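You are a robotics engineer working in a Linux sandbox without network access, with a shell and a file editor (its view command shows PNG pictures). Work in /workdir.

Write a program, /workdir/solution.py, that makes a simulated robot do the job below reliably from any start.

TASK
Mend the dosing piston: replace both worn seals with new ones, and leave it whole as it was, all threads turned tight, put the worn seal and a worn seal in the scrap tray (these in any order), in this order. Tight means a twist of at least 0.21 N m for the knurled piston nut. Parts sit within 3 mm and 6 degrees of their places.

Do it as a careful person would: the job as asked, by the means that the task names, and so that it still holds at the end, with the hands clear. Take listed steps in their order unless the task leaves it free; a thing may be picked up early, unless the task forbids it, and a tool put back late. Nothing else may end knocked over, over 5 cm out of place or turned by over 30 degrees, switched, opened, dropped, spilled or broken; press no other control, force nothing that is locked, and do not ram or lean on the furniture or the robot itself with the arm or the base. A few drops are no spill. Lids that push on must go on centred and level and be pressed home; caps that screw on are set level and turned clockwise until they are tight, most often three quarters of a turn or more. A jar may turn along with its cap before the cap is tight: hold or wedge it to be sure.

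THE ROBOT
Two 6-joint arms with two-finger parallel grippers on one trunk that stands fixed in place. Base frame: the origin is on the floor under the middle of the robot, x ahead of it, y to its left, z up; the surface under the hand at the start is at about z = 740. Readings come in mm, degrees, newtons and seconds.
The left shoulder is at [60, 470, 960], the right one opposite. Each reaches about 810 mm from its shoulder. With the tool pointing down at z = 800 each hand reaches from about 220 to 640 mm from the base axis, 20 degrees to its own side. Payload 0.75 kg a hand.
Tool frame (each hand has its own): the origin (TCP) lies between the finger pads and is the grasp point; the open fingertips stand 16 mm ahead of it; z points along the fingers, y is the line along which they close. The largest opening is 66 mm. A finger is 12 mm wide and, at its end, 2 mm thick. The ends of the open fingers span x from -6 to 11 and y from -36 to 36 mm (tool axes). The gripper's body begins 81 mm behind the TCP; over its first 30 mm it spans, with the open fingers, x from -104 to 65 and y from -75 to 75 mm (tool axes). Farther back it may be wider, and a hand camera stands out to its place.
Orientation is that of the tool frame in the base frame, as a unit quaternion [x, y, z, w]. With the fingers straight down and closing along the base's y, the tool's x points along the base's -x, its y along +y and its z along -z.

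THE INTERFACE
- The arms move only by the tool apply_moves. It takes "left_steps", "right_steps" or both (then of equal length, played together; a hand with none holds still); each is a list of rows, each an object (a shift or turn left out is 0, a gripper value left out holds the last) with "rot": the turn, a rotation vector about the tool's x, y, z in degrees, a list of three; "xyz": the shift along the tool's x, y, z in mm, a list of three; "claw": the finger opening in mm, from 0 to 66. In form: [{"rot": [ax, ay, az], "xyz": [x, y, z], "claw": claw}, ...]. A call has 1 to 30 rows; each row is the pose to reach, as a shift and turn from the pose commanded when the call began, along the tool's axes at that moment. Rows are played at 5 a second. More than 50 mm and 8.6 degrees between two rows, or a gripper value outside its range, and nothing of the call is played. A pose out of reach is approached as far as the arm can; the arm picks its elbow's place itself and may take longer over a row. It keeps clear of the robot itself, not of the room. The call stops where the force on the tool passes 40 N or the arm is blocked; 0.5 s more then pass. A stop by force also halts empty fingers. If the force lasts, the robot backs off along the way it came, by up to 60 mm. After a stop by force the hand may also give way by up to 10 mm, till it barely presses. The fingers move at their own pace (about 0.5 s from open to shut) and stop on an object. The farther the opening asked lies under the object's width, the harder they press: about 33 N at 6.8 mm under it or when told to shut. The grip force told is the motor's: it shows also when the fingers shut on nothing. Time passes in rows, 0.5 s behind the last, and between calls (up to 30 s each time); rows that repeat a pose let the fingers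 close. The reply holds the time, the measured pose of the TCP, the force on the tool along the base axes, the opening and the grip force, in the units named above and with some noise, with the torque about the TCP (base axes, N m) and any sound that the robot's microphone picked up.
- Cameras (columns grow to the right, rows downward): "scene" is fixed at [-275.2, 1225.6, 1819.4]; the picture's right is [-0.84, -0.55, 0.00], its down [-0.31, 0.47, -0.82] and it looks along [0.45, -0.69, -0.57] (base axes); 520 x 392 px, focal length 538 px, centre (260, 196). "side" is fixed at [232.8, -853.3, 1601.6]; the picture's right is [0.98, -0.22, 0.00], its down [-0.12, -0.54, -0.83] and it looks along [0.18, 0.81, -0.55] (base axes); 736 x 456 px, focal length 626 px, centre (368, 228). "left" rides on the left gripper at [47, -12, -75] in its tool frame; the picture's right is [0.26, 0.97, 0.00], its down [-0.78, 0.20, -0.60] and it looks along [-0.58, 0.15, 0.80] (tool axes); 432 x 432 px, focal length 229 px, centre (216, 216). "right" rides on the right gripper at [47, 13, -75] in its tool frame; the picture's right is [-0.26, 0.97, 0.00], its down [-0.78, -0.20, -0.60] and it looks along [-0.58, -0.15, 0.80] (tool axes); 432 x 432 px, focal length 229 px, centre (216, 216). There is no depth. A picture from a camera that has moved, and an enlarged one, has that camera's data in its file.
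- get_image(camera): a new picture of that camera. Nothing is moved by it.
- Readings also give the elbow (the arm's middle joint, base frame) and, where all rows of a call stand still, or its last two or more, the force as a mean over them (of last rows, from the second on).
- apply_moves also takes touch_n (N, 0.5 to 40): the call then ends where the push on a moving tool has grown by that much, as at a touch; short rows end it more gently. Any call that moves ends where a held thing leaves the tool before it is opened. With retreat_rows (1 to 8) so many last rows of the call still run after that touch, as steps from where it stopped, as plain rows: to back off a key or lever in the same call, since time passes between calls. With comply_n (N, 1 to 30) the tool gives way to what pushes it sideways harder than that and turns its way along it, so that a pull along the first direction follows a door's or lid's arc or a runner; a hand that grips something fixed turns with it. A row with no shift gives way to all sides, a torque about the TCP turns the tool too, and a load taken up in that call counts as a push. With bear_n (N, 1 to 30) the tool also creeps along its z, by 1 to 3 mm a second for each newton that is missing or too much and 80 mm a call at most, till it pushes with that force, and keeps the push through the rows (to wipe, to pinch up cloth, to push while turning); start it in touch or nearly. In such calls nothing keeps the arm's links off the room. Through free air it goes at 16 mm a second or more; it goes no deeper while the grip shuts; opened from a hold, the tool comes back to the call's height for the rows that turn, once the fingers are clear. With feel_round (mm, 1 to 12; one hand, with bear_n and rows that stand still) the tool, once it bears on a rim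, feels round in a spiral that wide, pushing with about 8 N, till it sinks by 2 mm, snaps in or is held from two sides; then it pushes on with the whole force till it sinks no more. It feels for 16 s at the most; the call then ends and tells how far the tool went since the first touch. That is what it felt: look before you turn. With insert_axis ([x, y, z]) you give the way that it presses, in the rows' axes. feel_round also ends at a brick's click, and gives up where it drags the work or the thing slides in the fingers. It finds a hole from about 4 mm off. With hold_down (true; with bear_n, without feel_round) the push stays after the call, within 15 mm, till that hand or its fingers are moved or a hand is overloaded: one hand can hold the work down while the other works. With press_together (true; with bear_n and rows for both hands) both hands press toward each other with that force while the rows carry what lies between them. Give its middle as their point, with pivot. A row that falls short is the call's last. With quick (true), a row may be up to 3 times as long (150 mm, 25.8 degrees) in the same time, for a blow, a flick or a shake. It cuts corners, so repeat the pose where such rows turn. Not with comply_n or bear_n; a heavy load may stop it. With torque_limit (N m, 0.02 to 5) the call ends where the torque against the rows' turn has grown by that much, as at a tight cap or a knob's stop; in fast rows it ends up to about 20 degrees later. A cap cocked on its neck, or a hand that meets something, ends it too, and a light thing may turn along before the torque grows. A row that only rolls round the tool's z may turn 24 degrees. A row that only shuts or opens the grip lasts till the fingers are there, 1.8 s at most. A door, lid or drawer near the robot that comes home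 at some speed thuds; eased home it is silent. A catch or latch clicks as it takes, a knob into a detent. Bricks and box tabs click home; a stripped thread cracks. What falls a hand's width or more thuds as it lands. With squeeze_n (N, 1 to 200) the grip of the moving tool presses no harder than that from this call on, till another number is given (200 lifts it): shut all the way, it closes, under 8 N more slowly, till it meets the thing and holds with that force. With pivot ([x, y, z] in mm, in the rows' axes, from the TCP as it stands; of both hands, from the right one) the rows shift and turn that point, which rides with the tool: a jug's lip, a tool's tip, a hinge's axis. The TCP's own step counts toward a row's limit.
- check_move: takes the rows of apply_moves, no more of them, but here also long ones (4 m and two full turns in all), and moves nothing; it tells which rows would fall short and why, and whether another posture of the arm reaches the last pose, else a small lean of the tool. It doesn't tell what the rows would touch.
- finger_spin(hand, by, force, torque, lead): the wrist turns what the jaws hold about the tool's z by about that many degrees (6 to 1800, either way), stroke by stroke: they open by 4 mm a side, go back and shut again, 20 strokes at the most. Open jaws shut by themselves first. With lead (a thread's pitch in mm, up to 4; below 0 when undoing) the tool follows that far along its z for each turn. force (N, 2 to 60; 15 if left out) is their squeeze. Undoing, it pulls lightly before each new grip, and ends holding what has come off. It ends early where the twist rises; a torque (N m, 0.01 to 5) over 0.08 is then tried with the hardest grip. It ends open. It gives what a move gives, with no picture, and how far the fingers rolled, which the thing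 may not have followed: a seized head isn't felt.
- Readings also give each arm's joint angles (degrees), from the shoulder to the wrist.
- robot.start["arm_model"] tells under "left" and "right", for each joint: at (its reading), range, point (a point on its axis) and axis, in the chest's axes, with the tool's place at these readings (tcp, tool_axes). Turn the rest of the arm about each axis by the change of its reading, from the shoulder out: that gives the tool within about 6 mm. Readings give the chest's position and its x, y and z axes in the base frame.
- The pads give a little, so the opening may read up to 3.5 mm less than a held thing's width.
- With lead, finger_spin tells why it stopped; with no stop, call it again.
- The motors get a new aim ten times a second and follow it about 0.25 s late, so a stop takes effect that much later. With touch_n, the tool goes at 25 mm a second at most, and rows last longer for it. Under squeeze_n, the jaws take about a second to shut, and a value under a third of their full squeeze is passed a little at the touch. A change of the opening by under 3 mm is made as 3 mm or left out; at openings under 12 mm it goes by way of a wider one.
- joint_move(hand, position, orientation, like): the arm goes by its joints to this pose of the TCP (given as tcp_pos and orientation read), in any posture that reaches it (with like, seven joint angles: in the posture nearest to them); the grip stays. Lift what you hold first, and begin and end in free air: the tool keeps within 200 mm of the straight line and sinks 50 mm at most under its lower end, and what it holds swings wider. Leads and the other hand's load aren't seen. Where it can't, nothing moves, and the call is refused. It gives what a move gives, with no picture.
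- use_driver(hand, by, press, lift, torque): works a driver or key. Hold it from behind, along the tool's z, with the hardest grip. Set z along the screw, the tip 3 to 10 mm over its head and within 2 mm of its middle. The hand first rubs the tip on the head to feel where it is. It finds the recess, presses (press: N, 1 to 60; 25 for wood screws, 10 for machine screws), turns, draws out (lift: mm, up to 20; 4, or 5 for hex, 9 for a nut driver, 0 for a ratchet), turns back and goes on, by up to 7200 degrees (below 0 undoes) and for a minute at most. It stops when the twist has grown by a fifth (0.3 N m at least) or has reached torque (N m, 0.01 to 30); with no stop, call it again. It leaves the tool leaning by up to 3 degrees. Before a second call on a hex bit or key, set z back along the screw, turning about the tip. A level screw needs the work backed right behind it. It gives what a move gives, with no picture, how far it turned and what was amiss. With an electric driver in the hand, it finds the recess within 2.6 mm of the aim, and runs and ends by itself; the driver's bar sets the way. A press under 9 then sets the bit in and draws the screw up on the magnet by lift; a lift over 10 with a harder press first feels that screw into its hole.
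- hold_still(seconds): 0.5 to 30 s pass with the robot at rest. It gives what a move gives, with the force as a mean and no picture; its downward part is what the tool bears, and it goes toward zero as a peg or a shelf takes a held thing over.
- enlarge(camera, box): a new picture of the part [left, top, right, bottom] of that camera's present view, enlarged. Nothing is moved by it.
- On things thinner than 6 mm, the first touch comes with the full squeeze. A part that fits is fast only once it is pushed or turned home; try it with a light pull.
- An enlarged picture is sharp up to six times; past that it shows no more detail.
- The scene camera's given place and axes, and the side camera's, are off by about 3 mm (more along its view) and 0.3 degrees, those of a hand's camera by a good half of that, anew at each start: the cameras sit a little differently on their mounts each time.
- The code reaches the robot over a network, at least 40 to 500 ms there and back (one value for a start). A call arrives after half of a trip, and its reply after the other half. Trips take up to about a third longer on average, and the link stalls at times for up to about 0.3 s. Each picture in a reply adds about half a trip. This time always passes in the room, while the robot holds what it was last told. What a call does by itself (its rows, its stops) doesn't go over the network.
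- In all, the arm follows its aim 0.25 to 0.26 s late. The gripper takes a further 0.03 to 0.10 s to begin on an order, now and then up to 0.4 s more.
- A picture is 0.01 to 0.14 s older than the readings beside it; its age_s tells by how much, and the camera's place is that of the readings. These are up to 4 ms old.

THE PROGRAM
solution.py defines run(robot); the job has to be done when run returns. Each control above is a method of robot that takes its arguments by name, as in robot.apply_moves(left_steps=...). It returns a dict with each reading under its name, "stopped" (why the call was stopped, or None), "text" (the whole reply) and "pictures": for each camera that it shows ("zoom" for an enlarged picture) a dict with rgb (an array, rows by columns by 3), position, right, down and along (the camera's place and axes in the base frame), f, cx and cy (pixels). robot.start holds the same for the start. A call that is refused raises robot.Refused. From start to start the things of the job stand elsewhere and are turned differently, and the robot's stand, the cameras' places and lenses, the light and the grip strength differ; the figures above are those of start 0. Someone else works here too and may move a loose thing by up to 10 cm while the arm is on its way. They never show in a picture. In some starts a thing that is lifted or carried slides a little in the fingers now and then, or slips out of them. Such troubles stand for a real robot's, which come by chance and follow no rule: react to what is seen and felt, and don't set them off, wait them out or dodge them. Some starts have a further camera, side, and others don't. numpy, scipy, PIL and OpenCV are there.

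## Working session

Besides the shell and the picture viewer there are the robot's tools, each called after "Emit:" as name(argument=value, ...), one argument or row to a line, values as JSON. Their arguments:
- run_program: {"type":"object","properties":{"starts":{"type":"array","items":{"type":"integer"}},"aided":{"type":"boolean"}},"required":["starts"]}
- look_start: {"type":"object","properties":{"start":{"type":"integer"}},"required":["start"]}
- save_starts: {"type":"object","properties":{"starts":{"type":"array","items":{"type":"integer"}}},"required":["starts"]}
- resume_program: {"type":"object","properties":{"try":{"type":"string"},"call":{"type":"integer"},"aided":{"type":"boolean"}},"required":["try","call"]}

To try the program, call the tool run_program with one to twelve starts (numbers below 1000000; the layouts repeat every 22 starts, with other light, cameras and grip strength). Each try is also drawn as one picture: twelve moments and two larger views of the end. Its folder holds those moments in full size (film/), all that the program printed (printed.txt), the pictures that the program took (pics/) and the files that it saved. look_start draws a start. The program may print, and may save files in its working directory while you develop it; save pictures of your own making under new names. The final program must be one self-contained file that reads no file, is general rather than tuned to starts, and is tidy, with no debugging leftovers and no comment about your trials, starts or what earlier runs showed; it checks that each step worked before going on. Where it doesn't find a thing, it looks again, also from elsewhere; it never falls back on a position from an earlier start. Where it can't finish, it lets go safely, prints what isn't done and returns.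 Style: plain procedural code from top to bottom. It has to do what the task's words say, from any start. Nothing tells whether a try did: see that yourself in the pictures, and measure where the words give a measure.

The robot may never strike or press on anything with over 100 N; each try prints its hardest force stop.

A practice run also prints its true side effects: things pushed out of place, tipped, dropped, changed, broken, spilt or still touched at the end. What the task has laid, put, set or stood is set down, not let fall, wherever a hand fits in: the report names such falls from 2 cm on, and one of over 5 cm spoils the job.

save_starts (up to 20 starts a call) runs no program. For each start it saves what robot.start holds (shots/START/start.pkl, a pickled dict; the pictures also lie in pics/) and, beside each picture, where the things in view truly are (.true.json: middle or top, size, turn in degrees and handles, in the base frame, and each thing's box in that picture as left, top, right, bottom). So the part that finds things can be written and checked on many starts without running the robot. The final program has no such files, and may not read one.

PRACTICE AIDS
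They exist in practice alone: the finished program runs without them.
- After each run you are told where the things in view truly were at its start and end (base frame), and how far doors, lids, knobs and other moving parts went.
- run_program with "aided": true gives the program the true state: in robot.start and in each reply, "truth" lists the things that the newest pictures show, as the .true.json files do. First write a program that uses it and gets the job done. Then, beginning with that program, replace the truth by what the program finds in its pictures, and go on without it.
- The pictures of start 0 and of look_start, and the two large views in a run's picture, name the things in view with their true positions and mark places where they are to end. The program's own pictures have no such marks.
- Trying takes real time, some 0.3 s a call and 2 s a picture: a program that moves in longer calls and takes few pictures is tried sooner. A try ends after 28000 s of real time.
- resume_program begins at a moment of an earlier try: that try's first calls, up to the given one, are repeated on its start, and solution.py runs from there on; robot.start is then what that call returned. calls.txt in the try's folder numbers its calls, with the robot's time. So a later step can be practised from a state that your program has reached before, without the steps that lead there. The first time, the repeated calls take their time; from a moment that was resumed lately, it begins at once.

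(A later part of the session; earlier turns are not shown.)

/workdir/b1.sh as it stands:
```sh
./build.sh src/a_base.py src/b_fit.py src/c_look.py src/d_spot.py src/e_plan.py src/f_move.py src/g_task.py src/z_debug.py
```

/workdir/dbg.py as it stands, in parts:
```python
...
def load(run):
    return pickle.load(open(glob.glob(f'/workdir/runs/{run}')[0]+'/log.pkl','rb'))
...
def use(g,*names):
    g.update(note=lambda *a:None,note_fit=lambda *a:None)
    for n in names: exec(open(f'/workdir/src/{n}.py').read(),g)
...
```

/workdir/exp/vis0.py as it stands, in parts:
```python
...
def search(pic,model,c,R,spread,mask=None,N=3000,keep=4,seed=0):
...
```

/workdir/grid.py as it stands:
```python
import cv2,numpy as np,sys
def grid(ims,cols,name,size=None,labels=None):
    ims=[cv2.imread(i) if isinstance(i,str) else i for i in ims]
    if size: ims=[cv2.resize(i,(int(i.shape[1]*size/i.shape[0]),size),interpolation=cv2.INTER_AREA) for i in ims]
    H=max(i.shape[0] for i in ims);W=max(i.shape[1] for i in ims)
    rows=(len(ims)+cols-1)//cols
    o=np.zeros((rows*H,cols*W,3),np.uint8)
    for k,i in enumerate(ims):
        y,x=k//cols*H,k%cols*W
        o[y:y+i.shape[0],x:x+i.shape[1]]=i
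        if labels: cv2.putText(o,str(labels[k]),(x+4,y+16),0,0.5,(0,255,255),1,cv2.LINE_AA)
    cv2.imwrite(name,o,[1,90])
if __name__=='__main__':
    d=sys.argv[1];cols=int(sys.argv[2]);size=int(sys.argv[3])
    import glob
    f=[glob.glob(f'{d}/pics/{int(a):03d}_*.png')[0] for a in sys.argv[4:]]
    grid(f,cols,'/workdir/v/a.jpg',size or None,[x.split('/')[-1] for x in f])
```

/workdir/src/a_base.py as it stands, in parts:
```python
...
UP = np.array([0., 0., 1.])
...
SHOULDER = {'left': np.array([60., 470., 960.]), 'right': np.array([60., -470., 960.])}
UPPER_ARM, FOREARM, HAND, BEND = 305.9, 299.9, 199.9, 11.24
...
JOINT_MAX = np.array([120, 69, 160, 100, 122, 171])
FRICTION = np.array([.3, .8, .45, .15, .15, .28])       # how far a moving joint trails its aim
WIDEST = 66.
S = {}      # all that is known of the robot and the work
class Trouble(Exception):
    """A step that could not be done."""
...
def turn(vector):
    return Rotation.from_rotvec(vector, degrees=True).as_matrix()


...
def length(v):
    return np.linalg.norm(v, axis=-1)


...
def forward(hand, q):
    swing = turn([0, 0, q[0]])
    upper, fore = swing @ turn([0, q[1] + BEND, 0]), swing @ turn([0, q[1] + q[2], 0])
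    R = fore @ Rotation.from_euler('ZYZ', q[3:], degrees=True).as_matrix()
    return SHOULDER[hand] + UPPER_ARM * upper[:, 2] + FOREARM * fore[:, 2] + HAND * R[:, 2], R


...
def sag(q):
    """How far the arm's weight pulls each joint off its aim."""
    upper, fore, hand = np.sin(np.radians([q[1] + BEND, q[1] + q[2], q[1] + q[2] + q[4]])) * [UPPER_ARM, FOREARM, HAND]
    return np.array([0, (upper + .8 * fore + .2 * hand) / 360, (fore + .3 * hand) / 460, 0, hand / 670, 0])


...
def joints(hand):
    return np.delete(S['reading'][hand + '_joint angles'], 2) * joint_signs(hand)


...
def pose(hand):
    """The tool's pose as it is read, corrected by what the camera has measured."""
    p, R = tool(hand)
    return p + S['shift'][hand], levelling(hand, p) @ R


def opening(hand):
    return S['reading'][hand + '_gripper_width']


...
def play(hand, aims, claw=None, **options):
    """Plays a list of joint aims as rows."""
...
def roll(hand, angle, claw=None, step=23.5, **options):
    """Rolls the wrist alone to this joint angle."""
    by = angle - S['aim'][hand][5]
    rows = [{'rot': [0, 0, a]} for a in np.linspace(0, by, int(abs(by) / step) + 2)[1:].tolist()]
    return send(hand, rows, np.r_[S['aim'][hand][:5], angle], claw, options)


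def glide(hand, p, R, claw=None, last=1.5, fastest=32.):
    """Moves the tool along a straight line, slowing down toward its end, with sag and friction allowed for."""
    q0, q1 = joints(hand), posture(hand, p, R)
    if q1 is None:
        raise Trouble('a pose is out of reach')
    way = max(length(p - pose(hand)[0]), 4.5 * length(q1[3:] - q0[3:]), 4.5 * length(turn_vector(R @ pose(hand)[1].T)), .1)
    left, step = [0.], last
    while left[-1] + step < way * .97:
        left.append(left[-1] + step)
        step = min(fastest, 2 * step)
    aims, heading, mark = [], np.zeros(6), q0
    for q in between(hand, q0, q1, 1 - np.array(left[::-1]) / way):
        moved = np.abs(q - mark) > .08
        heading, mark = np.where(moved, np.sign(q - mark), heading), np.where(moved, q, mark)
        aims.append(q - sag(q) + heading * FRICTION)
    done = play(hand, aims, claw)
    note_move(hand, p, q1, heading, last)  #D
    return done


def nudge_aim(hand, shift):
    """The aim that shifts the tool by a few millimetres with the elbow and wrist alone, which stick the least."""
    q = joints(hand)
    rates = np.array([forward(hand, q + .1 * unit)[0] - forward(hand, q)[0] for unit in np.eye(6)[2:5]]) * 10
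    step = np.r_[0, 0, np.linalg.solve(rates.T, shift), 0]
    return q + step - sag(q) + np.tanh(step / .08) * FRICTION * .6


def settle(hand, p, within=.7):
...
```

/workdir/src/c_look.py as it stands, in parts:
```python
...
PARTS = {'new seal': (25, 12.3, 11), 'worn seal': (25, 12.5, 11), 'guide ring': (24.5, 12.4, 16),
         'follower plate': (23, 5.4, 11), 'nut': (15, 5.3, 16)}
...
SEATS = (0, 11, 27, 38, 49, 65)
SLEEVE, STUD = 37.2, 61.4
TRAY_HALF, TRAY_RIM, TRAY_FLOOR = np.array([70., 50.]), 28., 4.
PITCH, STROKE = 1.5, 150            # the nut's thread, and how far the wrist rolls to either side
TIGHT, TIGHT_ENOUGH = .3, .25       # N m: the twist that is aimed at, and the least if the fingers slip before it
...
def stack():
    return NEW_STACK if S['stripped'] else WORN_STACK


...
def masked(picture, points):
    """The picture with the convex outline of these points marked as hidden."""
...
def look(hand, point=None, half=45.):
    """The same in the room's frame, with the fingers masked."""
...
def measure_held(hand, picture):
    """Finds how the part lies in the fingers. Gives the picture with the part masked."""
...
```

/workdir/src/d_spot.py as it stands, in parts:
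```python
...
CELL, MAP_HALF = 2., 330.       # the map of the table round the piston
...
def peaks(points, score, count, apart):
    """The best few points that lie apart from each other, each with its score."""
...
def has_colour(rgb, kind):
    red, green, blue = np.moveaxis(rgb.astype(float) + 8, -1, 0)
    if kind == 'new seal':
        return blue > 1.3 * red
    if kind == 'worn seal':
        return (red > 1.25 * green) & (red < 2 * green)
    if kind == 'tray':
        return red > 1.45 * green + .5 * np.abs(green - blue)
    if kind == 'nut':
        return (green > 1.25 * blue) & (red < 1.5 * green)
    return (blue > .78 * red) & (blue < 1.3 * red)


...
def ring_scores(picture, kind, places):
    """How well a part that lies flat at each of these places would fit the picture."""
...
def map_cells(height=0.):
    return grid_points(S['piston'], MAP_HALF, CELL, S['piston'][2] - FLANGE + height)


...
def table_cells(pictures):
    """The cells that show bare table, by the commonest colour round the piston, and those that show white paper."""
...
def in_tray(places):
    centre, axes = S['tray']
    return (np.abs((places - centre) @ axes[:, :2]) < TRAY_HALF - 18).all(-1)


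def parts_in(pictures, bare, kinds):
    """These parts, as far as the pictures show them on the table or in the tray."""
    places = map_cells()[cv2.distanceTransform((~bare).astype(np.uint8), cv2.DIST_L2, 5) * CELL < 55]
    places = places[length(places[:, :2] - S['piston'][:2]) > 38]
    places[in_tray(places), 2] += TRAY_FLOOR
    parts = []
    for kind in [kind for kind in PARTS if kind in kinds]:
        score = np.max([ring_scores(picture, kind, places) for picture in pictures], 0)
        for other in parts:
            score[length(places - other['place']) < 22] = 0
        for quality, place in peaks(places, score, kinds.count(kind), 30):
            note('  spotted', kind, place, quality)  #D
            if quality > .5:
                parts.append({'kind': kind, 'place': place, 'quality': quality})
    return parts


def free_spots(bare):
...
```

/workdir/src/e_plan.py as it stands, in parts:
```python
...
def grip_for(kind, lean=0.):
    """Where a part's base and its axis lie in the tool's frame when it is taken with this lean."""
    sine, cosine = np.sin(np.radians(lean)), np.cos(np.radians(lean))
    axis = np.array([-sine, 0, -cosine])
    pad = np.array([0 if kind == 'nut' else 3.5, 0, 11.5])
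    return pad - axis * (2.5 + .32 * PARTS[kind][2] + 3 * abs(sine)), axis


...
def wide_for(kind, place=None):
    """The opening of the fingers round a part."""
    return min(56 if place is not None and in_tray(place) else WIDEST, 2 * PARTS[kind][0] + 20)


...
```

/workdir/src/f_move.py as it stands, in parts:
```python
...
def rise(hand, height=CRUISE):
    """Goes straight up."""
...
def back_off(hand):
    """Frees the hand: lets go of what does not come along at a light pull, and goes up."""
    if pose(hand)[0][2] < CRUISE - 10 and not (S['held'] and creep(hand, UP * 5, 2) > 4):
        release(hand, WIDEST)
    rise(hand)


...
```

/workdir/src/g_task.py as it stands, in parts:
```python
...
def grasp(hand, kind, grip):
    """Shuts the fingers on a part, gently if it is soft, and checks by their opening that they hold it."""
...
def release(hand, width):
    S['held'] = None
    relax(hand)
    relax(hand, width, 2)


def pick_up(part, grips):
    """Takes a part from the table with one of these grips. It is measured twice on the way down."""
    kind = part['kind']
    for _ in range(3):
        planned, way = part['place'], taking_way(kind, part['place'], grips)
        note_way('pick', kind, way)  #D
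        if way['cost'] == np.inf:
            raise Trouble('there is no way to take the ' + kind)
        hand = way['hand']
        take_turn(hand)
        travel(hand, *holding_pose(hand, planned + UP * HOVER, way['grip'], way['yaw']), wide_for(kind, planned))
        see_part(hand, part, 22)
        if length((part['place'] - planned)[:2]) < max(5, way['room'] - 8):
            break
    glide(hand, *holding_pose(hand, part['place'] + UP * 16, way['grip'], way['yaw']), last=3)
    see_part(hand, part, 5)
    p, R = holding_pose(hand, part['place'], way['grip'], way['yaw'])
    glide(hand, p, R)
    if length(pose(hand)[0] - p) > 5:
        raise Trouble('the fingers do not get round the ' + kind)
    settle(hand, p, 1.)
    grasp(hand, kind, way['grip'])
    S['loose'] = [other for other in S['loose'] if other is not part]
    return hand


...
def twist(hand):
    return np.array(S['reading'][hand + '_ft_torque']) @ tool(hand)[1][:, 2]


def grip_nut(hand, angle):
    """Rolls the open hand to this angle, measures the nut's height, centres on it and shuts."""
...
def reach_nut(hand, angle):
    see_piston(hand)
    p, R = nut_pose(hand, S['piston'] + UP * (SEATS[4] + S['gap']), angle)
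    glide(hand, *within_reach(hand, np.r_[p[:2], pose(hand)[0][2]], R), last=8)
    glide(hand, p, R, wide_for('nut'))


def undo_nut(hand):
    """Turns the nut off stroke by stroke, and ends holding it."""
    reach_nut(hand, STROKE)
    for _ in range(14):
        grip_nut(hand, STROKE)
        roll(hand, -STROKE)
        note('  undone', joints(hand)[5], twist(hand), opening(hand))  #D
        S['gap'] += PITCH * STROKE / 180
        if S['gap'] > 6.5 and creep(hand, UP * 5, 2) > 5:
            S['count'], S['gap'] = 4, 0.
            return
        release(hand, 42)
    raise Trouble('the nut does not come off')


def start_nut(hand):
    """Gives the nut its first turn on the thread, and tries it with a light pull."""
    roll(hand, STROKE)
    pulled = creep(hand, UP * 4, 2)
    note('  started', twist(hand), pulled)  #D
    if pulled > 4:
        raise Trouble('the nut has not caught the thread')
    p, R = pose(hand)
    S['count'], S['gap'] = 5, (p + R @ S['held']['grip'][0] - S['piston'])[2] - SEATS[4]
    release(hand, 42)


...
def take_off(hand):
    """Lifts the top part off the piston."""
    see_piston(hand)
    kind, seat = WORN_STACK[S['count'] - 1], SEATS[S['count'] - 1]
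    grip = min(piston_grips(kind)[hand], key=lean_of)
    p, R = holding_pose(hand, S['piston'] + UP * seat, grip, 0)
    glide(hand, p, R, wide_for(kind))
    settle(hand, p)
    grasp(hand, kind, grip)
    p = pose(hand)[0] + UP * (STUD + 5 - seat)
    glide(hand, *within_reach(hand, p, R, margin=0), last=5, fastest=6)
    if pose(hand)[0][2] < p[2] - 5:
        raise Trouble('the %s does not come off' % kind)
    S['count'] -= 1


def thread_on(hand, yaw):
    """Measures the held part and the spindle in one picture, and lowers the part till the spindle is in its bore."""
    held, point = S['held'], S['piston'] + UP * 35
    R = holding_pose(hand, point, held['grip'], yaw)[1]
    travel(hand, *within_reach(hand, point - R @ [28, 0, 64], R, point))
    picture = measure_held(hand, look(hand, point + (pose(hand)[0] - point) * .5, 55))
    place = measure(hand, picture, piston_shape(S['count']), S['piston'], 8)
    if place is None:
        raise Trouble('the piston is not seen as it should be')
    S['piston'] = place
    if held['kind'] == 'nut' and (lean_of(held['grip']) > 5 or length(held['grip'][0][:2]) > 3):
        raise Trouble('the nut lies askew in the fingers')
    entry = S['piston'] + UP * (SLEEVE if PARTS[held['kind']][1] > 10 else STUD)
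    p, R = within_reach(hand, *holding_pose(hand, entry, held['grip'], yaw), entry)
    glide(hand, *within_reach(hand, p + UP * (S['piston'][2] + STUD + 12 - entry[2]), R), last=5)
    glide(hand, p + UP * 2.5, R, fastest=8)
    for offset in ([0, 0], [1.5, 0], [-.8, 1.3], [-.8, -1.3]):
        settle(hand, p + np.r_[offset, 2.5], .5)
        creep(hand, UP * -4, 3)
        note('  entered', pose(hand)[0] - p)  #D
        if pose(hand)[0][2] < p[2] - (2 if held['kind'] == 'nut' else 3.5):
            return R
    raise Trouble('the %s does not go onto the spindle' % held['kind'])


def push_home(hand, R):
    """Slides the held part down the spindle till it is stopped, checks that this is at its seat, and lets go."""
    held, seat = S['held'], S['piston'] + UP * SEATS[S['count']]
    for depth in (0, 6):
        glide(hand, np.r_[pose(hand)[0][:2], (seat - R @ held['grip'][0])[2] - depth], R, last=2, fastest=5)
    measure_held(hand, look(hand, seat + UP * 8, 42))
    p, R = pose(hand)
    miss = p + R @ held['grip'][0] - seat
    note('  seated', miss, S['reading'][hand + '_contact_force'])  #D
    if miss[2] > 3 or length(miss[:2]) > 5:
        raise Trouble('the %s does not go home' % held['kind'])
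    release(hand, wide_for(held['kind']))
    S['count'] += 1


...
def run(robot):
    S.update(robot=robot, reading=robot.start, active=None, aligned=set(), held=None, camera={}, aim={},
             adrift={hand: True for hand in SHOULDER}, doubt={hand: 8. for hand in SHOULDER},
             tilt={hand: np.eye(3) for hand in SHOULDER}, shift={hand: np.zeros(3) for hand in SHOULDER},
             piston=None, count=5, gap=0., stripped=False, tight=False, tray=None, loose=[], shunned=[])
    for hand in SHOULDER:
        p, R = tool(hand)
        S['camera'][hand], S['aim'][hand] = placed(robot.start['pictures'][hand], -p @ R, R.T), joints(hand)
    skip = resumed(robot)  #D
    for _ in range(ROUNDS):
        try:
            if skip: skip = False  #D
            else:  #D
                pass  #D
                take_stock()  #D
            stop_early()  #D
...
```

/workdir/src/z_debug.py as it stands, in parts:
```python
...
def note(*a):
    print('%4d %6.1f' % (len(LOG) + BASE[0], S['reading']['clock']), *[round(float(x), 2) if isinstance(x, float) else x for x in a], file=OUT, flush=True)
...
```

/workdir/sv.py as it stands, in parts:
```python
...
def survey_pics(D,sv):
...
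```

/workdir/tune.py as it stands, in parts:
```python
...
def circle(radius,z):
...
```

```bash
cd /workdir; cat > an21.py <<'EOF'
from dbg import *
import sys
use(globals(),'a_base')
def feats(q):
    swing=turn([0,0,q[0]]); upper,fore=swing@turn([0,q[1]+BEND,0]),swing@turn([0,q[1]+q[2],0])
    f2=fore@turn([0,0,q[3]]); R=fore@Rotation.from_euler('ZYZ',q[3:],degrees=True).as_matrix()
    axes=np.array([UP,swing[:,1],swing[:,1],fore[:,2],f2[:,1],R[:,2]])
    t=lambda v:np.cross(v,-UP)@axes.T
    return np.stack([t(upper[:,2]),t(fore[:,2]),t(R[:,2]),t(R[:,0]),t(R[:,1])],1)
for run in sys.argv[1:]:
    D=load(run); M=D['moves']
    q=np.array([m[7] for m in M]); aim=np.array([m[8] for m in M]); hd=np.array([m[4] for m in M]); last=np.array([m[5] for m in M]); n=np.array([m[0] for m in M])
    e=np.array([m[6]-forward(m[1],m[3])[0] for m in M]); F=np.array([feats(x) for x in q])
    ok=(np.abs(e).max(1)<6)&(last!=2)&(last!=5)
    print(run,ok.sum())
    for j,cols in ((0,[]),(1,[0,1,3]),(2,[1,2,3]),(3,[2,3,4]),(4,[2,3,4]),(5,[3])):
        s=ok&(hd[:,j]!=0); A=np.c_[np.ones(s.sum()),hd[s,j],n[s]/300-.5,F[s,j][:,cols]]; y=(q-aim)[s,j]
        c=np.linalg.lstsq(A,y,rcond=None)[0]; print('  j',j,cols,c,'res %.2f'%(y-A@c).std())
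EOF
python3 an21.py 016_start6 018_start116 018_start117
```

```text
016_start6 83
  j 0 [] [-0.05 -0.3   0.06] res 0.09
  j 1 [0, 1, 3] [ 0.32 -0.84 -0.12  0.92  0.14  0.05] res 0.18
  j 2 [1, 2, 3] [-0.1  -0.48  0.13  0.94  1.61 -0.05] res 0.29
  j 3 [2, 3, 4] [-0.09 -0.13 -0.08 -3.93 -0.1   0.06] res 0.13
  j 4 [2, 3, 4] [-0.19 -0.06  0.02 -0.76 -0.08 -0.02] res 0.23
  j 5 [3] [ 0.03 -0.29 -0.01 -0.95] res 0.20
018_start116 202
  j 0 [] [-0.09 -0.3  -0.11] res 0.16
  j 1 [0, 1, 3] [ 0.64 -0.75  0.01  1.55 -0.34  0.08] res 0.27
  j 2 [1, 2, 3] [ 0.13 -0.45  0.12  0.37 -1.11  0.  ] res 0.44
  j 3 [2, 3, 4] [ 0.17 -0.05  0.12  4.08 -0.08 -0.02] res 0.15
  j 4 [2, 3, 4] [-0.06 -0.11 -0.11  1.   -0.07 -0.05] res 0.32
  j 5 [3] [-0.06 -0.29 -0.16  2.67] res 0.26
018_start117 241
  j 0 [] [ 0.04 -0.21 -0.01] res 0.15
  j 1 [0, 1, 3] [ 0.37 -0.74 -0.17  1.19  0.01  0.03] res 0.27
  j 2 [1, 2, 3] [-0.34 -0.44  0.19  0.81 -3.46 -0.01] res 0.45
  j 3 [2, 3, 4] [-0.1  -0.06 -0.02  3.18 -0.09  0.03] res 0.13
  j 4 [2, 3, 4] [ 0.04 -0.08 -0.06  1.83 -0.05  0.13] res 0.28
  j 5 [3] [ 0.03 -0.25  0.08 -1.19] res 0.21
```

```bash
cd /workdir; cat > an22.py <<'EOF'
from dbg import *
import sys
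use(globals(),'a_base')
D=load(sys.argv[1]); M=D['moves']; prev=None
for m in M[int(sys.argv[2]):int(sys.argv[3])]:
    n,h,p,tq,hd,last,tp,q,aim,op=m
    q0=np.delete(D['log'][n-1][4][h+'_joint angles'],2)*np.array([-1,1,1,-1,1,-1] if h=='left' else 1)
    print(n,last,'q',q[1:5].round(0),'dq',(q-q0)[1:5].round(0),'miss',(q-tq)[1:5].round(1),'hd',hd[1:5].astype(int),'mm',(tp-forward(h,tq)[0]).round(1),'fk',(tp-forward(h,q)[0]).round(1))
EOF
python3 an22.py 018_start116 62 92
```

```text
190 3 q [ 23. 115.   3.  41.] dq [ 15.   8.   1. -23.] miss [ 0.2  0.1  0.1 -0.3] hd [ 1  1  1 -1] mm [-0.5 -0.1 -1.4] fk [ 0.   0.3 -0. ]
191 2 q [ 28. 115.   3.  37.] dq [ 4.  0.  0. -4.] miss [-0.7 -0.1 -0.1  1. ] hd [ 1  1  1 -1] mm [0.3 0.7 4.5] fk [ 0.   0.1 -0.2]
194 12 q [ 24. 115.   2.  42.] dq [-4. -1. -1.  5.] miss [ 0.3 -0.5 -0.2  0.1] hd [-1 -1 -1  1] mm [ 0.3 -2.  -0.2] fk [-0.   0.2 -0. ]
195 12 q [  8. 107.   2.  65.] dq [-15.  -8.  -0.  23.] miss [ 0.1 -0.2  0.2 -0. ] hd [-1 -1 -1  1] mm [ 0.5 -1.   0.6] fk [-0.3 -0.1  0. ]
196 3 q [37. 63.  2. 80.] dq [ 29. -44.  -0.  15.] miss [ 0.3 -0.3 -0.2  0. ] hd [ 1 -1 -1  1] mm [-0.5 -1.2 -0.9] fk [0.3 0.6 0.3]
198 12 q [58. 23.  1. 83.] dq [ 21. -40.  -1.   3.] miss [ 1.1 -2.6 -0.1  1.5] hd [ 1 -1 -1  1] mm [-0.2 -1.3  2.1] fk [ 0.4  0.2 -0.1]
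199 3 q [61. 38.  1. 68.] dq [  4.  14.   0. -16.] miss [ 0.4 -0.2  0.   0.2] hd [ 1  1  1 -1] mm [-0.9  0.4 -3.4] fk [ 0.1 -0.   0.4]
201 3 q [64. 38.  2. 64.] dq [ 3.  0.  0. -4.] miss [-0.1 -0.   0.1  0.1] hd [ 1  1  1 -1] mm [0.8 0.3 1.1] fk [0.4 0.1 0.1]
203 1.5 q [66. 37.  2. 62.] dq [ 2. -0.  0. -1.] miss [-0.  -0.3  0.3 -0.1] hd [ 1 -1  1 -1] mm [ 2.3 -1.   2.5] fk [0.7 0.2 0.2]
206 12 q [63. 36.  2. 66.] dq [-3. -0.  0.  2.] miss [-0.4  0.4  0.2 -0.7] hd [-1 -1  0  1] mm [ 1.3 -1.1  3. ] fk [-0.  -0.   0.6]
207 12 q [59. 24.  1. 82.] dq [ -5. -12.  -0.  16.] miss [ 2.  -2.  -0.   1.2] hd [ 1 -1 -1  1] mm [ -0.4  -0.5 -10.4] fk [ 0.3 -0.2  0.5]
208 3 q [30. 76.  2. 61.] dq [-29.  51.   1. -20.] miss [ 0.4 -0.7  0.1  0.4] hd [-1  1  1 -1] mm [ 1.9 -0.8  0.3] fk [ 0.2 -0.1  0.4]
210 5 q [28. 80.  2. 59.] dq [-2.  4.  0. -2.] miss [ 0.1 -0.4 -0.2 -0.1] hd [-1  1  1 -1] mm [ 1.4 -1.5  1.4] fk [-0.2  0.2 -0. ]
211 1.5 q [30. 83.  3. 54.] dq [ 3.  3.  0. -5.] miss [ 0.4 -0.2  0.2  0.1] hd [ 1  1  1 -1] mm [ 1.   0.7 -2. ] fk [0.2 0.2 0.3]
229 2 q [34. 85.  3. 48.] dq [ 3.  0.  0. -2.] miss [ 0.1 -0.   0.1  0.1] hd [ 1  1  0 -1] mm [-0.4  0.  -0. ] fk [ 0.1 -0.1  0.5]
230 2 q [34. 85.  3. 48.] dq [ 0.  0. -0. -0.] miss [-0.4 -0.4 -0.   0.6] hd [ 1  1 -1 -1] mm [ 0.6 -0.6  5.5] fk [-0.1  0.5 -0.3]
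234 12 q [31. 83.  3. 52.] dq [-3. -2.  0.  4.] miss [0.1 0.  0.3 0.1] hd [-1 -1 -1  1] mm [ 0.4  0.5 -1. ] fk [ 0.4 -0.2  0.3]
235 12 q [28. 78.  2. 61.] dq [-4. -5. -0.  8.] miss [ 0.3 -0.1  0.   0. ] hd [-1 -1 -1  1] mm [ 0.  -0.2 -1.7] fk [0.  0.1 0.5]
236 3 q [37. 64.  3. 79.] dq [  9. -15.   0.  19.] miss [-0.2  0.6  0.1 -0.7] hd [ 1 -1  0  1] mm [ 0.2  0.7 -1.8] fk [ 0.   0.2 -0.3]
238 12 q [36. 62.  3. 81.] dq [-0. -1.  0.  2.] miss [ 0.1  0.3  0.1 -0.3] hd [-1 -1  0  1] mm [ 0.   0.1 -2.4] fk [ 0.1 -0.3  0.5]
239 12 q [ -6. 123.   2.  61.] dq [-42.  61.  -0. -20.] miss [-0.3 -0.1  0.1 -0.1] hd [-1  1 -1 -1] mm [-1.6 -3.7  2.3] fk [0.1 0.4 0. ]
240 3 q [ 10. 132.   4.  38.] dq [ 15.   8.   1. -23.] miss [ 0.5 -0.1  0.3 -0.2] hd [ 1  1  1 -1] mm [ 0.3  0.  -1.8] fk [0.1 0.2 0.2]
242 3 q [ 17. 132.   2.  32.] dq [ 7.  0. -1. -7.] miss [ 0.6 -0.2  0.2 -0.2] hd [ 1  1 -1 -1] mm [-0.  -0.5 -2.4] fk [0.2 0.  0.3]
244 1.5 q [ 20. 132.   2.  29.] dq [ 3.  0.  0. -3.] miss [ 0.7 -0.3  0.4 -0.1] hd [ 1  1 -1 -1] mm [-0.5 -0.3 -3.3] fk [-0.5  0.3 -0.3]
247 12 q [ 14. 130.   2.  38.] dq [-6. -1. -1.  6.] miss [-0.1 -0.3 -0.2  0.3] hd [-1 -1 -1  1] mm [ 0.8 -1.   1.3] fk [ 0.1  0.3 -0.2]
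248 12 q [ -3. 121.   1.  64.] dq [-17.  -9.  -0.  26.] miss [ 0.6 -0.2 -0.  -0.3] hd [-1 -1 -1  1] mm [ 1.  -2.3 -1.8] fk [ 0.3 -0.1  0.5]
249 3 q [44. 49.  1. 87.] dq [ 47. -72.  -0.  23.] miss [ 0.1 -0.2  0.1  0.2] hd [ 1 -1 -1  1] mm [-0.9 -0.8 -0.1] fk [ 0.1 -0.1  0.2]
251 5 q [40. 58.  2. 84.] dq [-4.  9.  1. -3.] miss [-0.   0.1 -0.  -0.1] hd [-1  1  1 -1] mm [-1.2 -1.5  0.1] fk [-0.1 -0.4  0.2]
252 1.5 q [42. 61.  2. 79.] dq [ 2.  3.  0. -5.] miss [ 0.3 -0.4  0.   0.2] hd [ 1  1  0 -1] mm [ 0.4 -1.  -0.5] fk [ 0.1 -0.1  0.1]
273 2 q [44. 64.  2. 75.] dq [ 2.  0. -0. -1.] miss [-0.1  0.   0.1  0.1] hd [ 1  1 -1 -1] mm [-0.1  0.   0.5] fk [ 0.2 -0.2  0. ]
```

```bash
cd /workdir; cat fits.py | head -20; grep -E "^ ?(361|362|372|373) " runs/018_start116/log.txt | cut -c1-100; python3 fits.py 018_start116 362 373 209 324; cp v/a.jpg v/b.jpg; python3 fits.py 018_start117 214 222 279; python3 -c "
import cv2,numpy as np
a,b=cv2.imread('v/b.jpg'),cv2.imread('v/a.jpg'); print(a.shape,b.shape)"
```

```text
import sys
from dbg import *
use(globals(),'a_base','b_fit')
def show(run,sel,cols=3,size=500):
    D=load(run); ims=[];lab=[]
    for n in sel:
        l=D['log'][n-1]; p=list(l[3].values())[0]; rgb=cv2.imdecode(p['rgb'],1); im=cv2.resize(rgb[:,:,::-1],None,fx=2,fy=2,interpolation=cv2.INTER_CUBIC); t=str(n)
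        for f in D['fits']:
            if f['n']==n:
                pic=dict(f['cam'],rgb=rgb)
                if f['mask'] is not None: pic['mask']=cv2.imdecode(f['mask'],0)
                sh=dict(f['shape'],edges=f['shape']['edges'].astype(float))
                try: draw(globals(),pic,sh,f['best'][0],f['best'][1],2,im)
                except Exception as e: print(e)
                t+=' q%.2f'%f['best'][2]
        ims.append(im);lab.append(t)
    grid(ims,cols,'v/a.jpg',size,lab)
if __name__=='__main__':
    sel=[int(a) for a in sys.argv[2:]]; show(sys.argv[1],sel,min(4,len(sel)),400 if len(sel)>3 else 500)
 362  507.2   stack [0.27 0.3  0.27 0.3  0.54 0.4  0.38 0.36 0.35 0.35 0.34]
 362  507.2   measure [ 0.96 -0.69  1.85] [-0.96 -1.79] 0.53
 362  507.2 CHECKPOINT build 4
 362  507.2 PICK nut left [280.  71. 743.] cost 1 lean 0 yaw 10 room 21
 373  527.0   held [-0.59  0.08 17.63] [-0.59  0.08 -1.49] [ 0.05 -0.44] 0.82
 373  527.0   measure [ 2.62 -0.68 -1.62] [-0.31 -1.07] 0.66
(400, 1600, 3) (500, 1500, 3)
```

View /workdir/v/a.jpg

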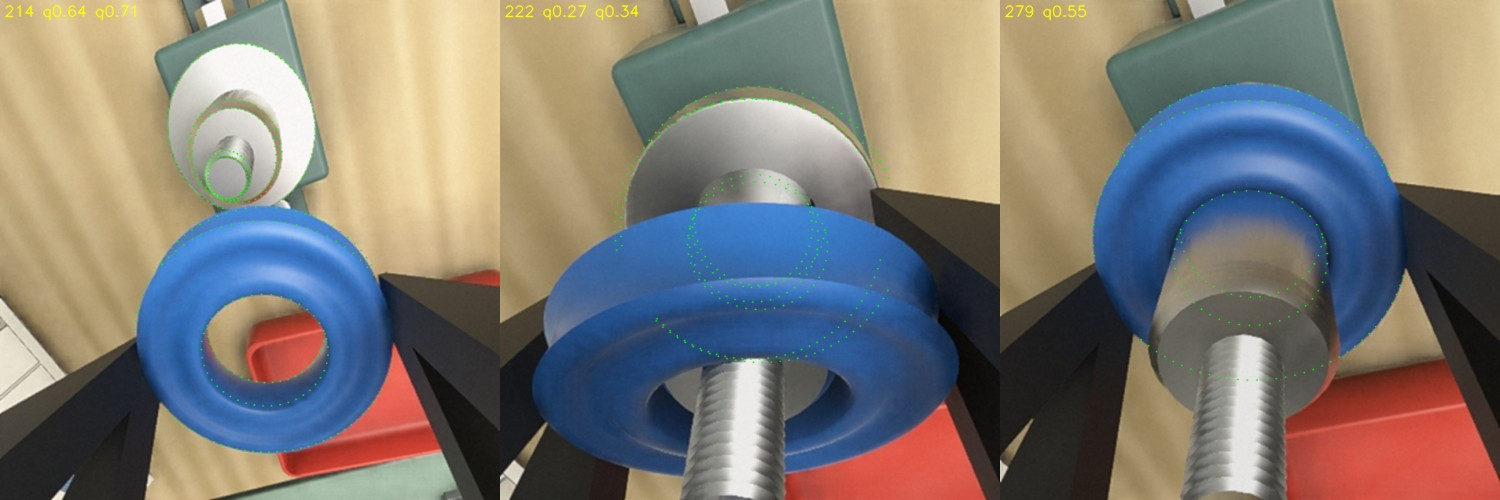

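View /workdir/v/b.jpg

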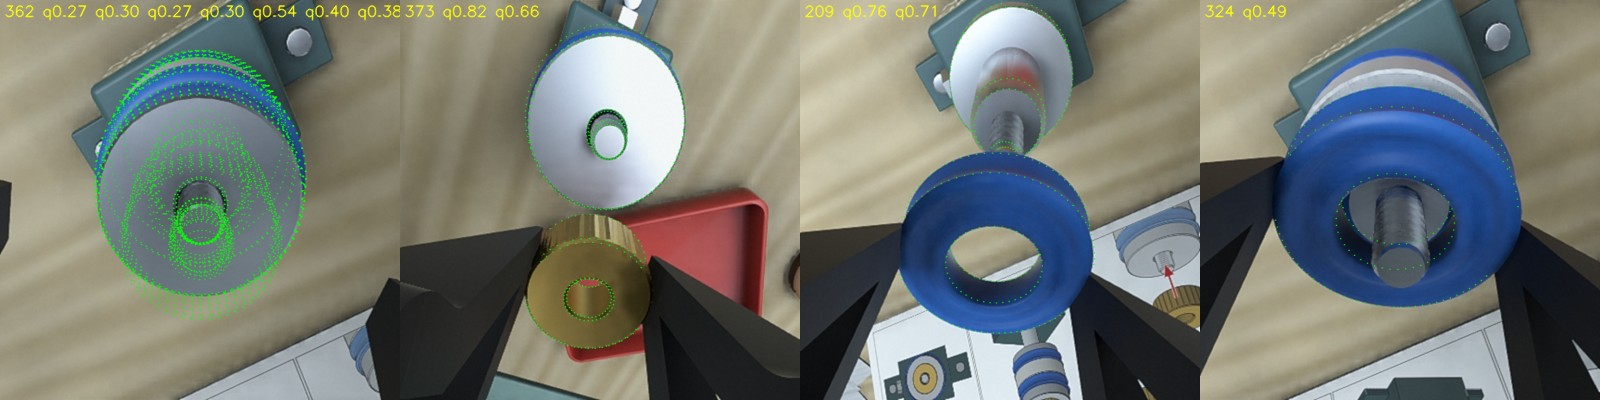

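```bash
cd /workdir; cat > ed.py <<'EOF'
import re
FILES={'A':'a_base','B':'b_fit','C':'c_look','D':'d_spot','E':'e_plan','F':'f_move','G':'g_task','Z':'z_debug'}
def path(k): return '/workdir/src/%s.py'%FILES[k]
def sub(k,a,b,n=1):
    s=open(path(k)).read(); assert a in s,(k,a); open(path(k),'w').write(s.replace(a,b,n))
def func(k,name,new):
    s=open(path(k)).read(); m=re.search(r'^def %s\(.*?(?=\n\n\n|\n*\Z)'%name,s,re.S|re.M); assert m,name
    new=new.strip('\n')
    s=s[:m.start()]+new+s[m.end():] if new else (s[:m.start()]+s[m.end()+3:] if m.end()+3<len(s) else s[:m.start()-2])
    open(path(k),'w').write(s)
EOF
python3 - <<'EOF'
from ed import *
sub('A',"FRICTION = np.array([.3, .8, .45, .15, .15, .28])       #","FRICTION = np.array([.28, .75, .45, .1, .1, .28])       #")
sub('A',"""    done = play(hand, aims, claw)
""","""    done = play(hand, aims, claw)
    S['bias'][hand] = np.zeros(6)
    if length(pose(hand)[0] - p) < 5:
        learn_bias(hand, heading)
""")
sub('A',"def glide(",'''def learn_bias(hand, heading):
    """After a move through free air: notes how far each motor's aim is off, by the joints that have moved and those that stuck."""
    q, slack = joints(hand), .8 * FRICTION
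    lead = S['aim'][hand] - q + sag(q)
    S['bias'][hand] = np.where(heading, lead - heading * slack, np.clip(S['bias'][hand], lead - slack, lead + slack))


def glide(''')
func('A','nudge_aim','''
def nudge_aim(hand, shift):
    """The aim for a shift of a few millimetres. The wrist, which hardly sticks, makes the level part; the shoulder makes any rise."""
    q, step, used = joints(hand), np.zeros(6), [3, 4, 1][:len(shift)]
    rates = np.array([forward(hand, q + .1 * unit)[0] - forward(hand, q)[0] for unit in np.eye(6)[used]]) * 10
    step[used] = np.linalg.solve(rates.T[:len(shift)], shift)
    return q + step - sag(q) + S['bias'][hand] + np.tanh(step / .05) * .8 * FRICTION
''')
func('A','settle','''
def settle(hand, p, within, within_height):
    """Trims the tool's place."""
    for _ in range(6):
        miss, q = p - pose(hand)[0], joints(hand)
        if length(miss[:2]) < within and abs(miss[2]) < within_height:
            break
        play(hand, [nudge_aim(hand, miss if abs(miss[2]) >= within_height else miss[:2])])
        learn_bias(hand, np.sign(joints(hand) - q) * (np.abs(joints(hand) - q) > .15))
    note('   settled', _, pose(hand)[0] - p)  #D


def creep(hand, by):
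    """Moves the tool straight up or down with a light force. Tells how far it went."""
    z = pose(hand)[0][2]
    play(hand, [nudge_aim(hand, UP * by * share) for share in (.1, .4, .7, 1)])
    note('   crept', by, pose(hand)[0][2] - z)  #D
    return pose(hand)[0][2] - z
''')
func('F','creep','')
sub('F',"creep(hand, UP * 5, 2) > 4","creep(hand, 12) > 5")
sub('G',"""    glide(hand, p, R)
    if length(pose(hand)[0] - p) > 5:
        raise Trouble('the fingers do not get round the ' + kind)
    settle(hand, p, 1.)
""","""    glide(hand, p + UP, R)
    settle(hand, p, 1., 1.3)
    if length(pose(hand)[0] - p) > 3.5:
        raise Trouble('the fingers do not get round the ' + kind)
""")
sub('G',"    settle(hand, p, 1.)\n    grasp(hand, 'nut'","    settle(hand, p, .8, 2.)\n    grasp(hand, 'nut'")
sub('G',"creep(hand, UP * 5, 2) > 5","creep(hand, 11) > 5.5")
sub('G',"""    pulled = creep(hand, UP * 4, 2)
    note('  started', twist(hand), pulled)  #D
    if pulled > 4:""","""    note('  started', twist(hand))  #D
    if creep(hand, 9) > 5:""")
sub('G',"""    glide(hand, p, R, wide_for(kind))
    settle(hand, p)
""","""    glide(hand, p + UP, R, wide_for(kind))
    settle(hand, p, .8, 1.2)
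""")
sub('G',"""    glide(hand, p + UP * 2.5, R, fastest=8)
    for offset in ([0, 0], [1.5, 0], [-.8, 1.3], [-.8, -1.3]):
        settle(hand, p + np.r_[offset, 2.5], .5)
        creep(hand, UP * -4, 3)
        note('  entered', pose(hand)[0] - p)  #D
        if pose(hand)[0][2] < p[2] - (2 if held['kind'] == 'nut' else 3.5):
            return R
""","""    for offset in ([0, 0], [1.5, 0], [-.8, 1.3], [-.8, -1.3]):
        glide(hand, p + UP * 4, R, fastest=8)
        settle(hand, p + np.r_[offset, 4], .5, 3.)
        creep(hand, p[2] - 6.5 - pose(hand)[0][2])
        note('  entered', pose(hand)[0] - p)  #D
        if pose(hand)[0][2] < p[2] - (2 if held['kind'] == 'nut' else 3.5):
            return R
        glide(hand, p + UP * 11, R, last=5)
""")
sub('G',"""    measure_held(hand, look(hand, seat + UP * 8, 42))
""","""    spindle = [(12, max(SLEEVE, SEATS[S['count'] + 1]))] * (S['count'] < 2) + [(4.9, SEATS[S['count'] + 1]), (4.9, STUD)]
    measure_held(hand, masked(look(hand, seat + UP * 8, 42), np.vstack([circle(*c)[:, :3] for c in spindle]) + S['piston']))
""")
func('G','tighten','''
def turn_home(hand, drag, before):
    """One stroke on the nut, in steps that shrink as it comes home. Gives the greatest twist that the wrist's motor felt."""
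    angle, most = -STROKE, 0.
    grip_nut(hand, angle)
    while angle < STROKE and most < TIGHT:
        angle = min(STROKE, angle + (2 * STROKE if S['gap'] > 2.5 else 46 if max(most, before) < .12 else 15))
        roll(hand, angle)
        felt = twist(hand) - drag
        note('  turn', angle, joints(hand)[5], felt, opening(hand))  #D
        if felt < most - .1:
            break
        most = max(most, felt)
    release(hand, 42)
    S['gap'] -= PITCH * (angle + STROKE) / 360
    return most


def tighten(hand):
    reach_nut(hand, -STROKE)
    roll(hand, -STROKE - 10)
    roll(hand, -STROKE)
    drag, most = twist(hand), 0.
    note('  drag', drag)  #D
    for _ in range(14):
        before, most = most, turn_home(hand, drag, most)
        if most >= TIGHT or min(most, before) >= TIGHT_ENOUGH:
            if S['gap'] > 1.5:
                raise Trouble('the nut is stuck before it is home')
            S['gap'], S['tight'] = 0., True
            print('The nut is tight with %.2f N m.' % most)
            return
    raise Trouble('the nut does not get tight')
''')
sub('G',"tilt={hand: np.eye(3) for hand in SHOULDER},","bias={hand: np.zeros(6) for hand in SHOULDER}, tilt={hand: np.eye(3) for hand in SHOULDER},")
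sub('E',"0 if kind == 'nut' else 3.5","1 if kind == 'nut' else 3.5")
sub('D',"return (green > 1.25 * blue) & (red < 1.5 * green)","return ((green > 1.25 * blue) | (green > 200)) & (red < 1.5 * green)")
func('D','parts_in','''
def parts_in(pictures, bare, kinds):
    """These parts, as far as the pictures show them on the table or in the tray."""
    places, off_table = map_cells().reshape(-1, 3), cv2.distanceTransform((~bare).astype(np.uint8), cv2.DIST_L2, 5).ravel() * CELL
    off_table[in_tray(places)], places[in_tray(places), 2] = 0, places[0, 2] + TRAY_FLOOR
    likely = (off_table < 55) & (length(places[:, :2] - S['piston'][:2]) > 38)
    places, off_table, parts = places[likely], off_table[likely], []
    for kind in [kind for kind in PARTS if kind in kinds]:
        score = np.max([ring_scores(picture, kind, places) for picture in pictures], 0) - .2 * (off_table > PARTS[kind][0] + 8)
        for other in parts:
            score[length(places - other['place']) < 22] = 0
        for quality, place in peaks(places, score, kinds.count(kind), 30):
            note('  spotted', kind, place, quality)  #D
            if quality > .5:
                parts.append({'kind': kind, 'place': place, 'quality': quality})
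    return parts
''')
EOF
bash b1.sh; cat > sv2.py <<'EOF'
from sv import *
import sv,sys
sv.note=lambda *a:print('   ',*[round(float(x),2) if isinstance(x,(float,np.floating)) else x for x in a]) if 'spot' in a[0] else None
for r in sys.argv[1:]:
    run,k=r.split(':'); D=load(run); s=D['surveys'][int(k)]; S.update(s['S']); P=survey_pics(D,s); print(r,s['kinds'])
    bare,paper=table_cells(P); parts_in(P,bare,s['kinds']+list(set(s['kinds'])))
EOF
python3 sv2.py 018_start116:3 018_start117:4 018_start117:3
```

```text
018_start116:3 ['worn seal', 'worn seal', 'nut']
      spotted worn seal [243.35 153.12 741.7 ] 0.87
      spotted worn seal [263.35 -46.88 741.7 ] 0.81
      spotted worn seal [421.35 207.12 741.7 ] 0.29
      spotted nut [329.35  49.12 741.7 ] 0.94
      spotted nut [307.35 391.12 741.7 ] 0.48
018_start117:4 ['worn seal', 'worn seal', 'nut']
      spotted worn seal [390.32  12.28 740.57] 0.85
      spotted worn seal [242.32 -53.72 740.57] 0.8
      spotted worn seal [510.32  64.28 740.57] 0.08
      spotted nut [ 306.32 -135.72  740.57] 0.95
      spotted nut [532.32 152.28 740.57] 0.51
018_start117:3 ['worn seal', 'guide ring', 'worn seal', 'follower plate', 'nut', 'new seal', 'new seal']
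      spotted new seal [323.16 -28.24 739.77] 0.97
      spotted new seal [ 323.16 -324.24  739.77] 0.96
      spotted worn seal [385.16   9.76 739.77] 0.86
      spotted worn seal [235.16 -52.24 739.77] 0.82
      spotted guide ring [ 277.16 -238.24  739.77] 0.97
      spotted guide ring [ 419.16 -292.24  739.77] 0.63
      spotted follower plate [ 655.16 -158.24  739.77] 0.5
      spotted follower plate [ 299.16 -134.24  739.77] 0.45
      spotted nut [ 301.16 -136.24  739.77] 0.95
      spotted nut [527.16 149.76 739.77] 0.54
```

```bash
cd /workdir; grep END runs/018*/log.txt; python3 - <<'EOF'
from ed import *
func('D','parts_in','''
def parts_in(pictures, bare, kinds):
    """These parts, as far as the pictures show them on the table or in the tray."""
    places, off_table = map_cells().reshape(-1, 3), cv2.distanceTransform((~bare).astype(np.uint8), cv2.DIST_L2, 5).ravel() * CELL
    off_table[in_tray(places)], places[in_tray(places), 2] = 0, places[0, 2] + TRAY_FLOOR
    likely = (off_table < 55) & (length(places[:, :2] - S['piston'][:2]) > 38)
    places, off_table, parts, kinds = places[likely], off_table[likely], [], list(kinds)
    scores = {kind: np.max([ring_scores(picture, kind, places) for picture in pictures], 0) - .2 * (off_table > PARTS[kind][0] + 8)
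              for kind in set(kinds)}
    while kinds and max(scores[kind].max() for kind in kinds) > .5:
        kind = max(kinds, key=lambda kind: scores[kind].max())
        parts.append({'kind': kind, 'place': places[scores[kind].argmax()], 'quality': scores[kind].max()})
        note('  spotted', *parts[-1].values())  #D
        kinds.remove(kind)
        for score in scores.values():
            score[length(places - parts[-1]['place']) < 22] = 0
    return parts
''')
EOF
bash b1.sh; python3 sv2.py 018_start117:3
```

```text
runs/018_start116/log.txt: 580  920.7 END real 549 s, cpu 78 s
runs/018_start117/log.txt: 560 1098.5 END real 620 s, cpu 80 s
018_start117:3 ['worn seal', 'guide ring', 'worn seal', 'follower plate', 'nut', 'new seal', 'new seal']
      spotted new seal [323.16 -28.24 739.77] 0.97
      spotted guide ring [ 277.16 -238.24  739.77] 0.97
      spotted new seal [ 323.16 -324.24  739.77] 0.96
      spotted nut [ 301.16 -136.24  739.77] 0.95
      spotted follower plate [ 413.16 -298.24  739.77] 0.92
      spotted worn seal [385.16   9.76 739.77] 0.86
      spotted worn seal [235.16 -52.24 739.77] 0.82
      spotted nut [527.16 149.76 739.77] 0.54
```

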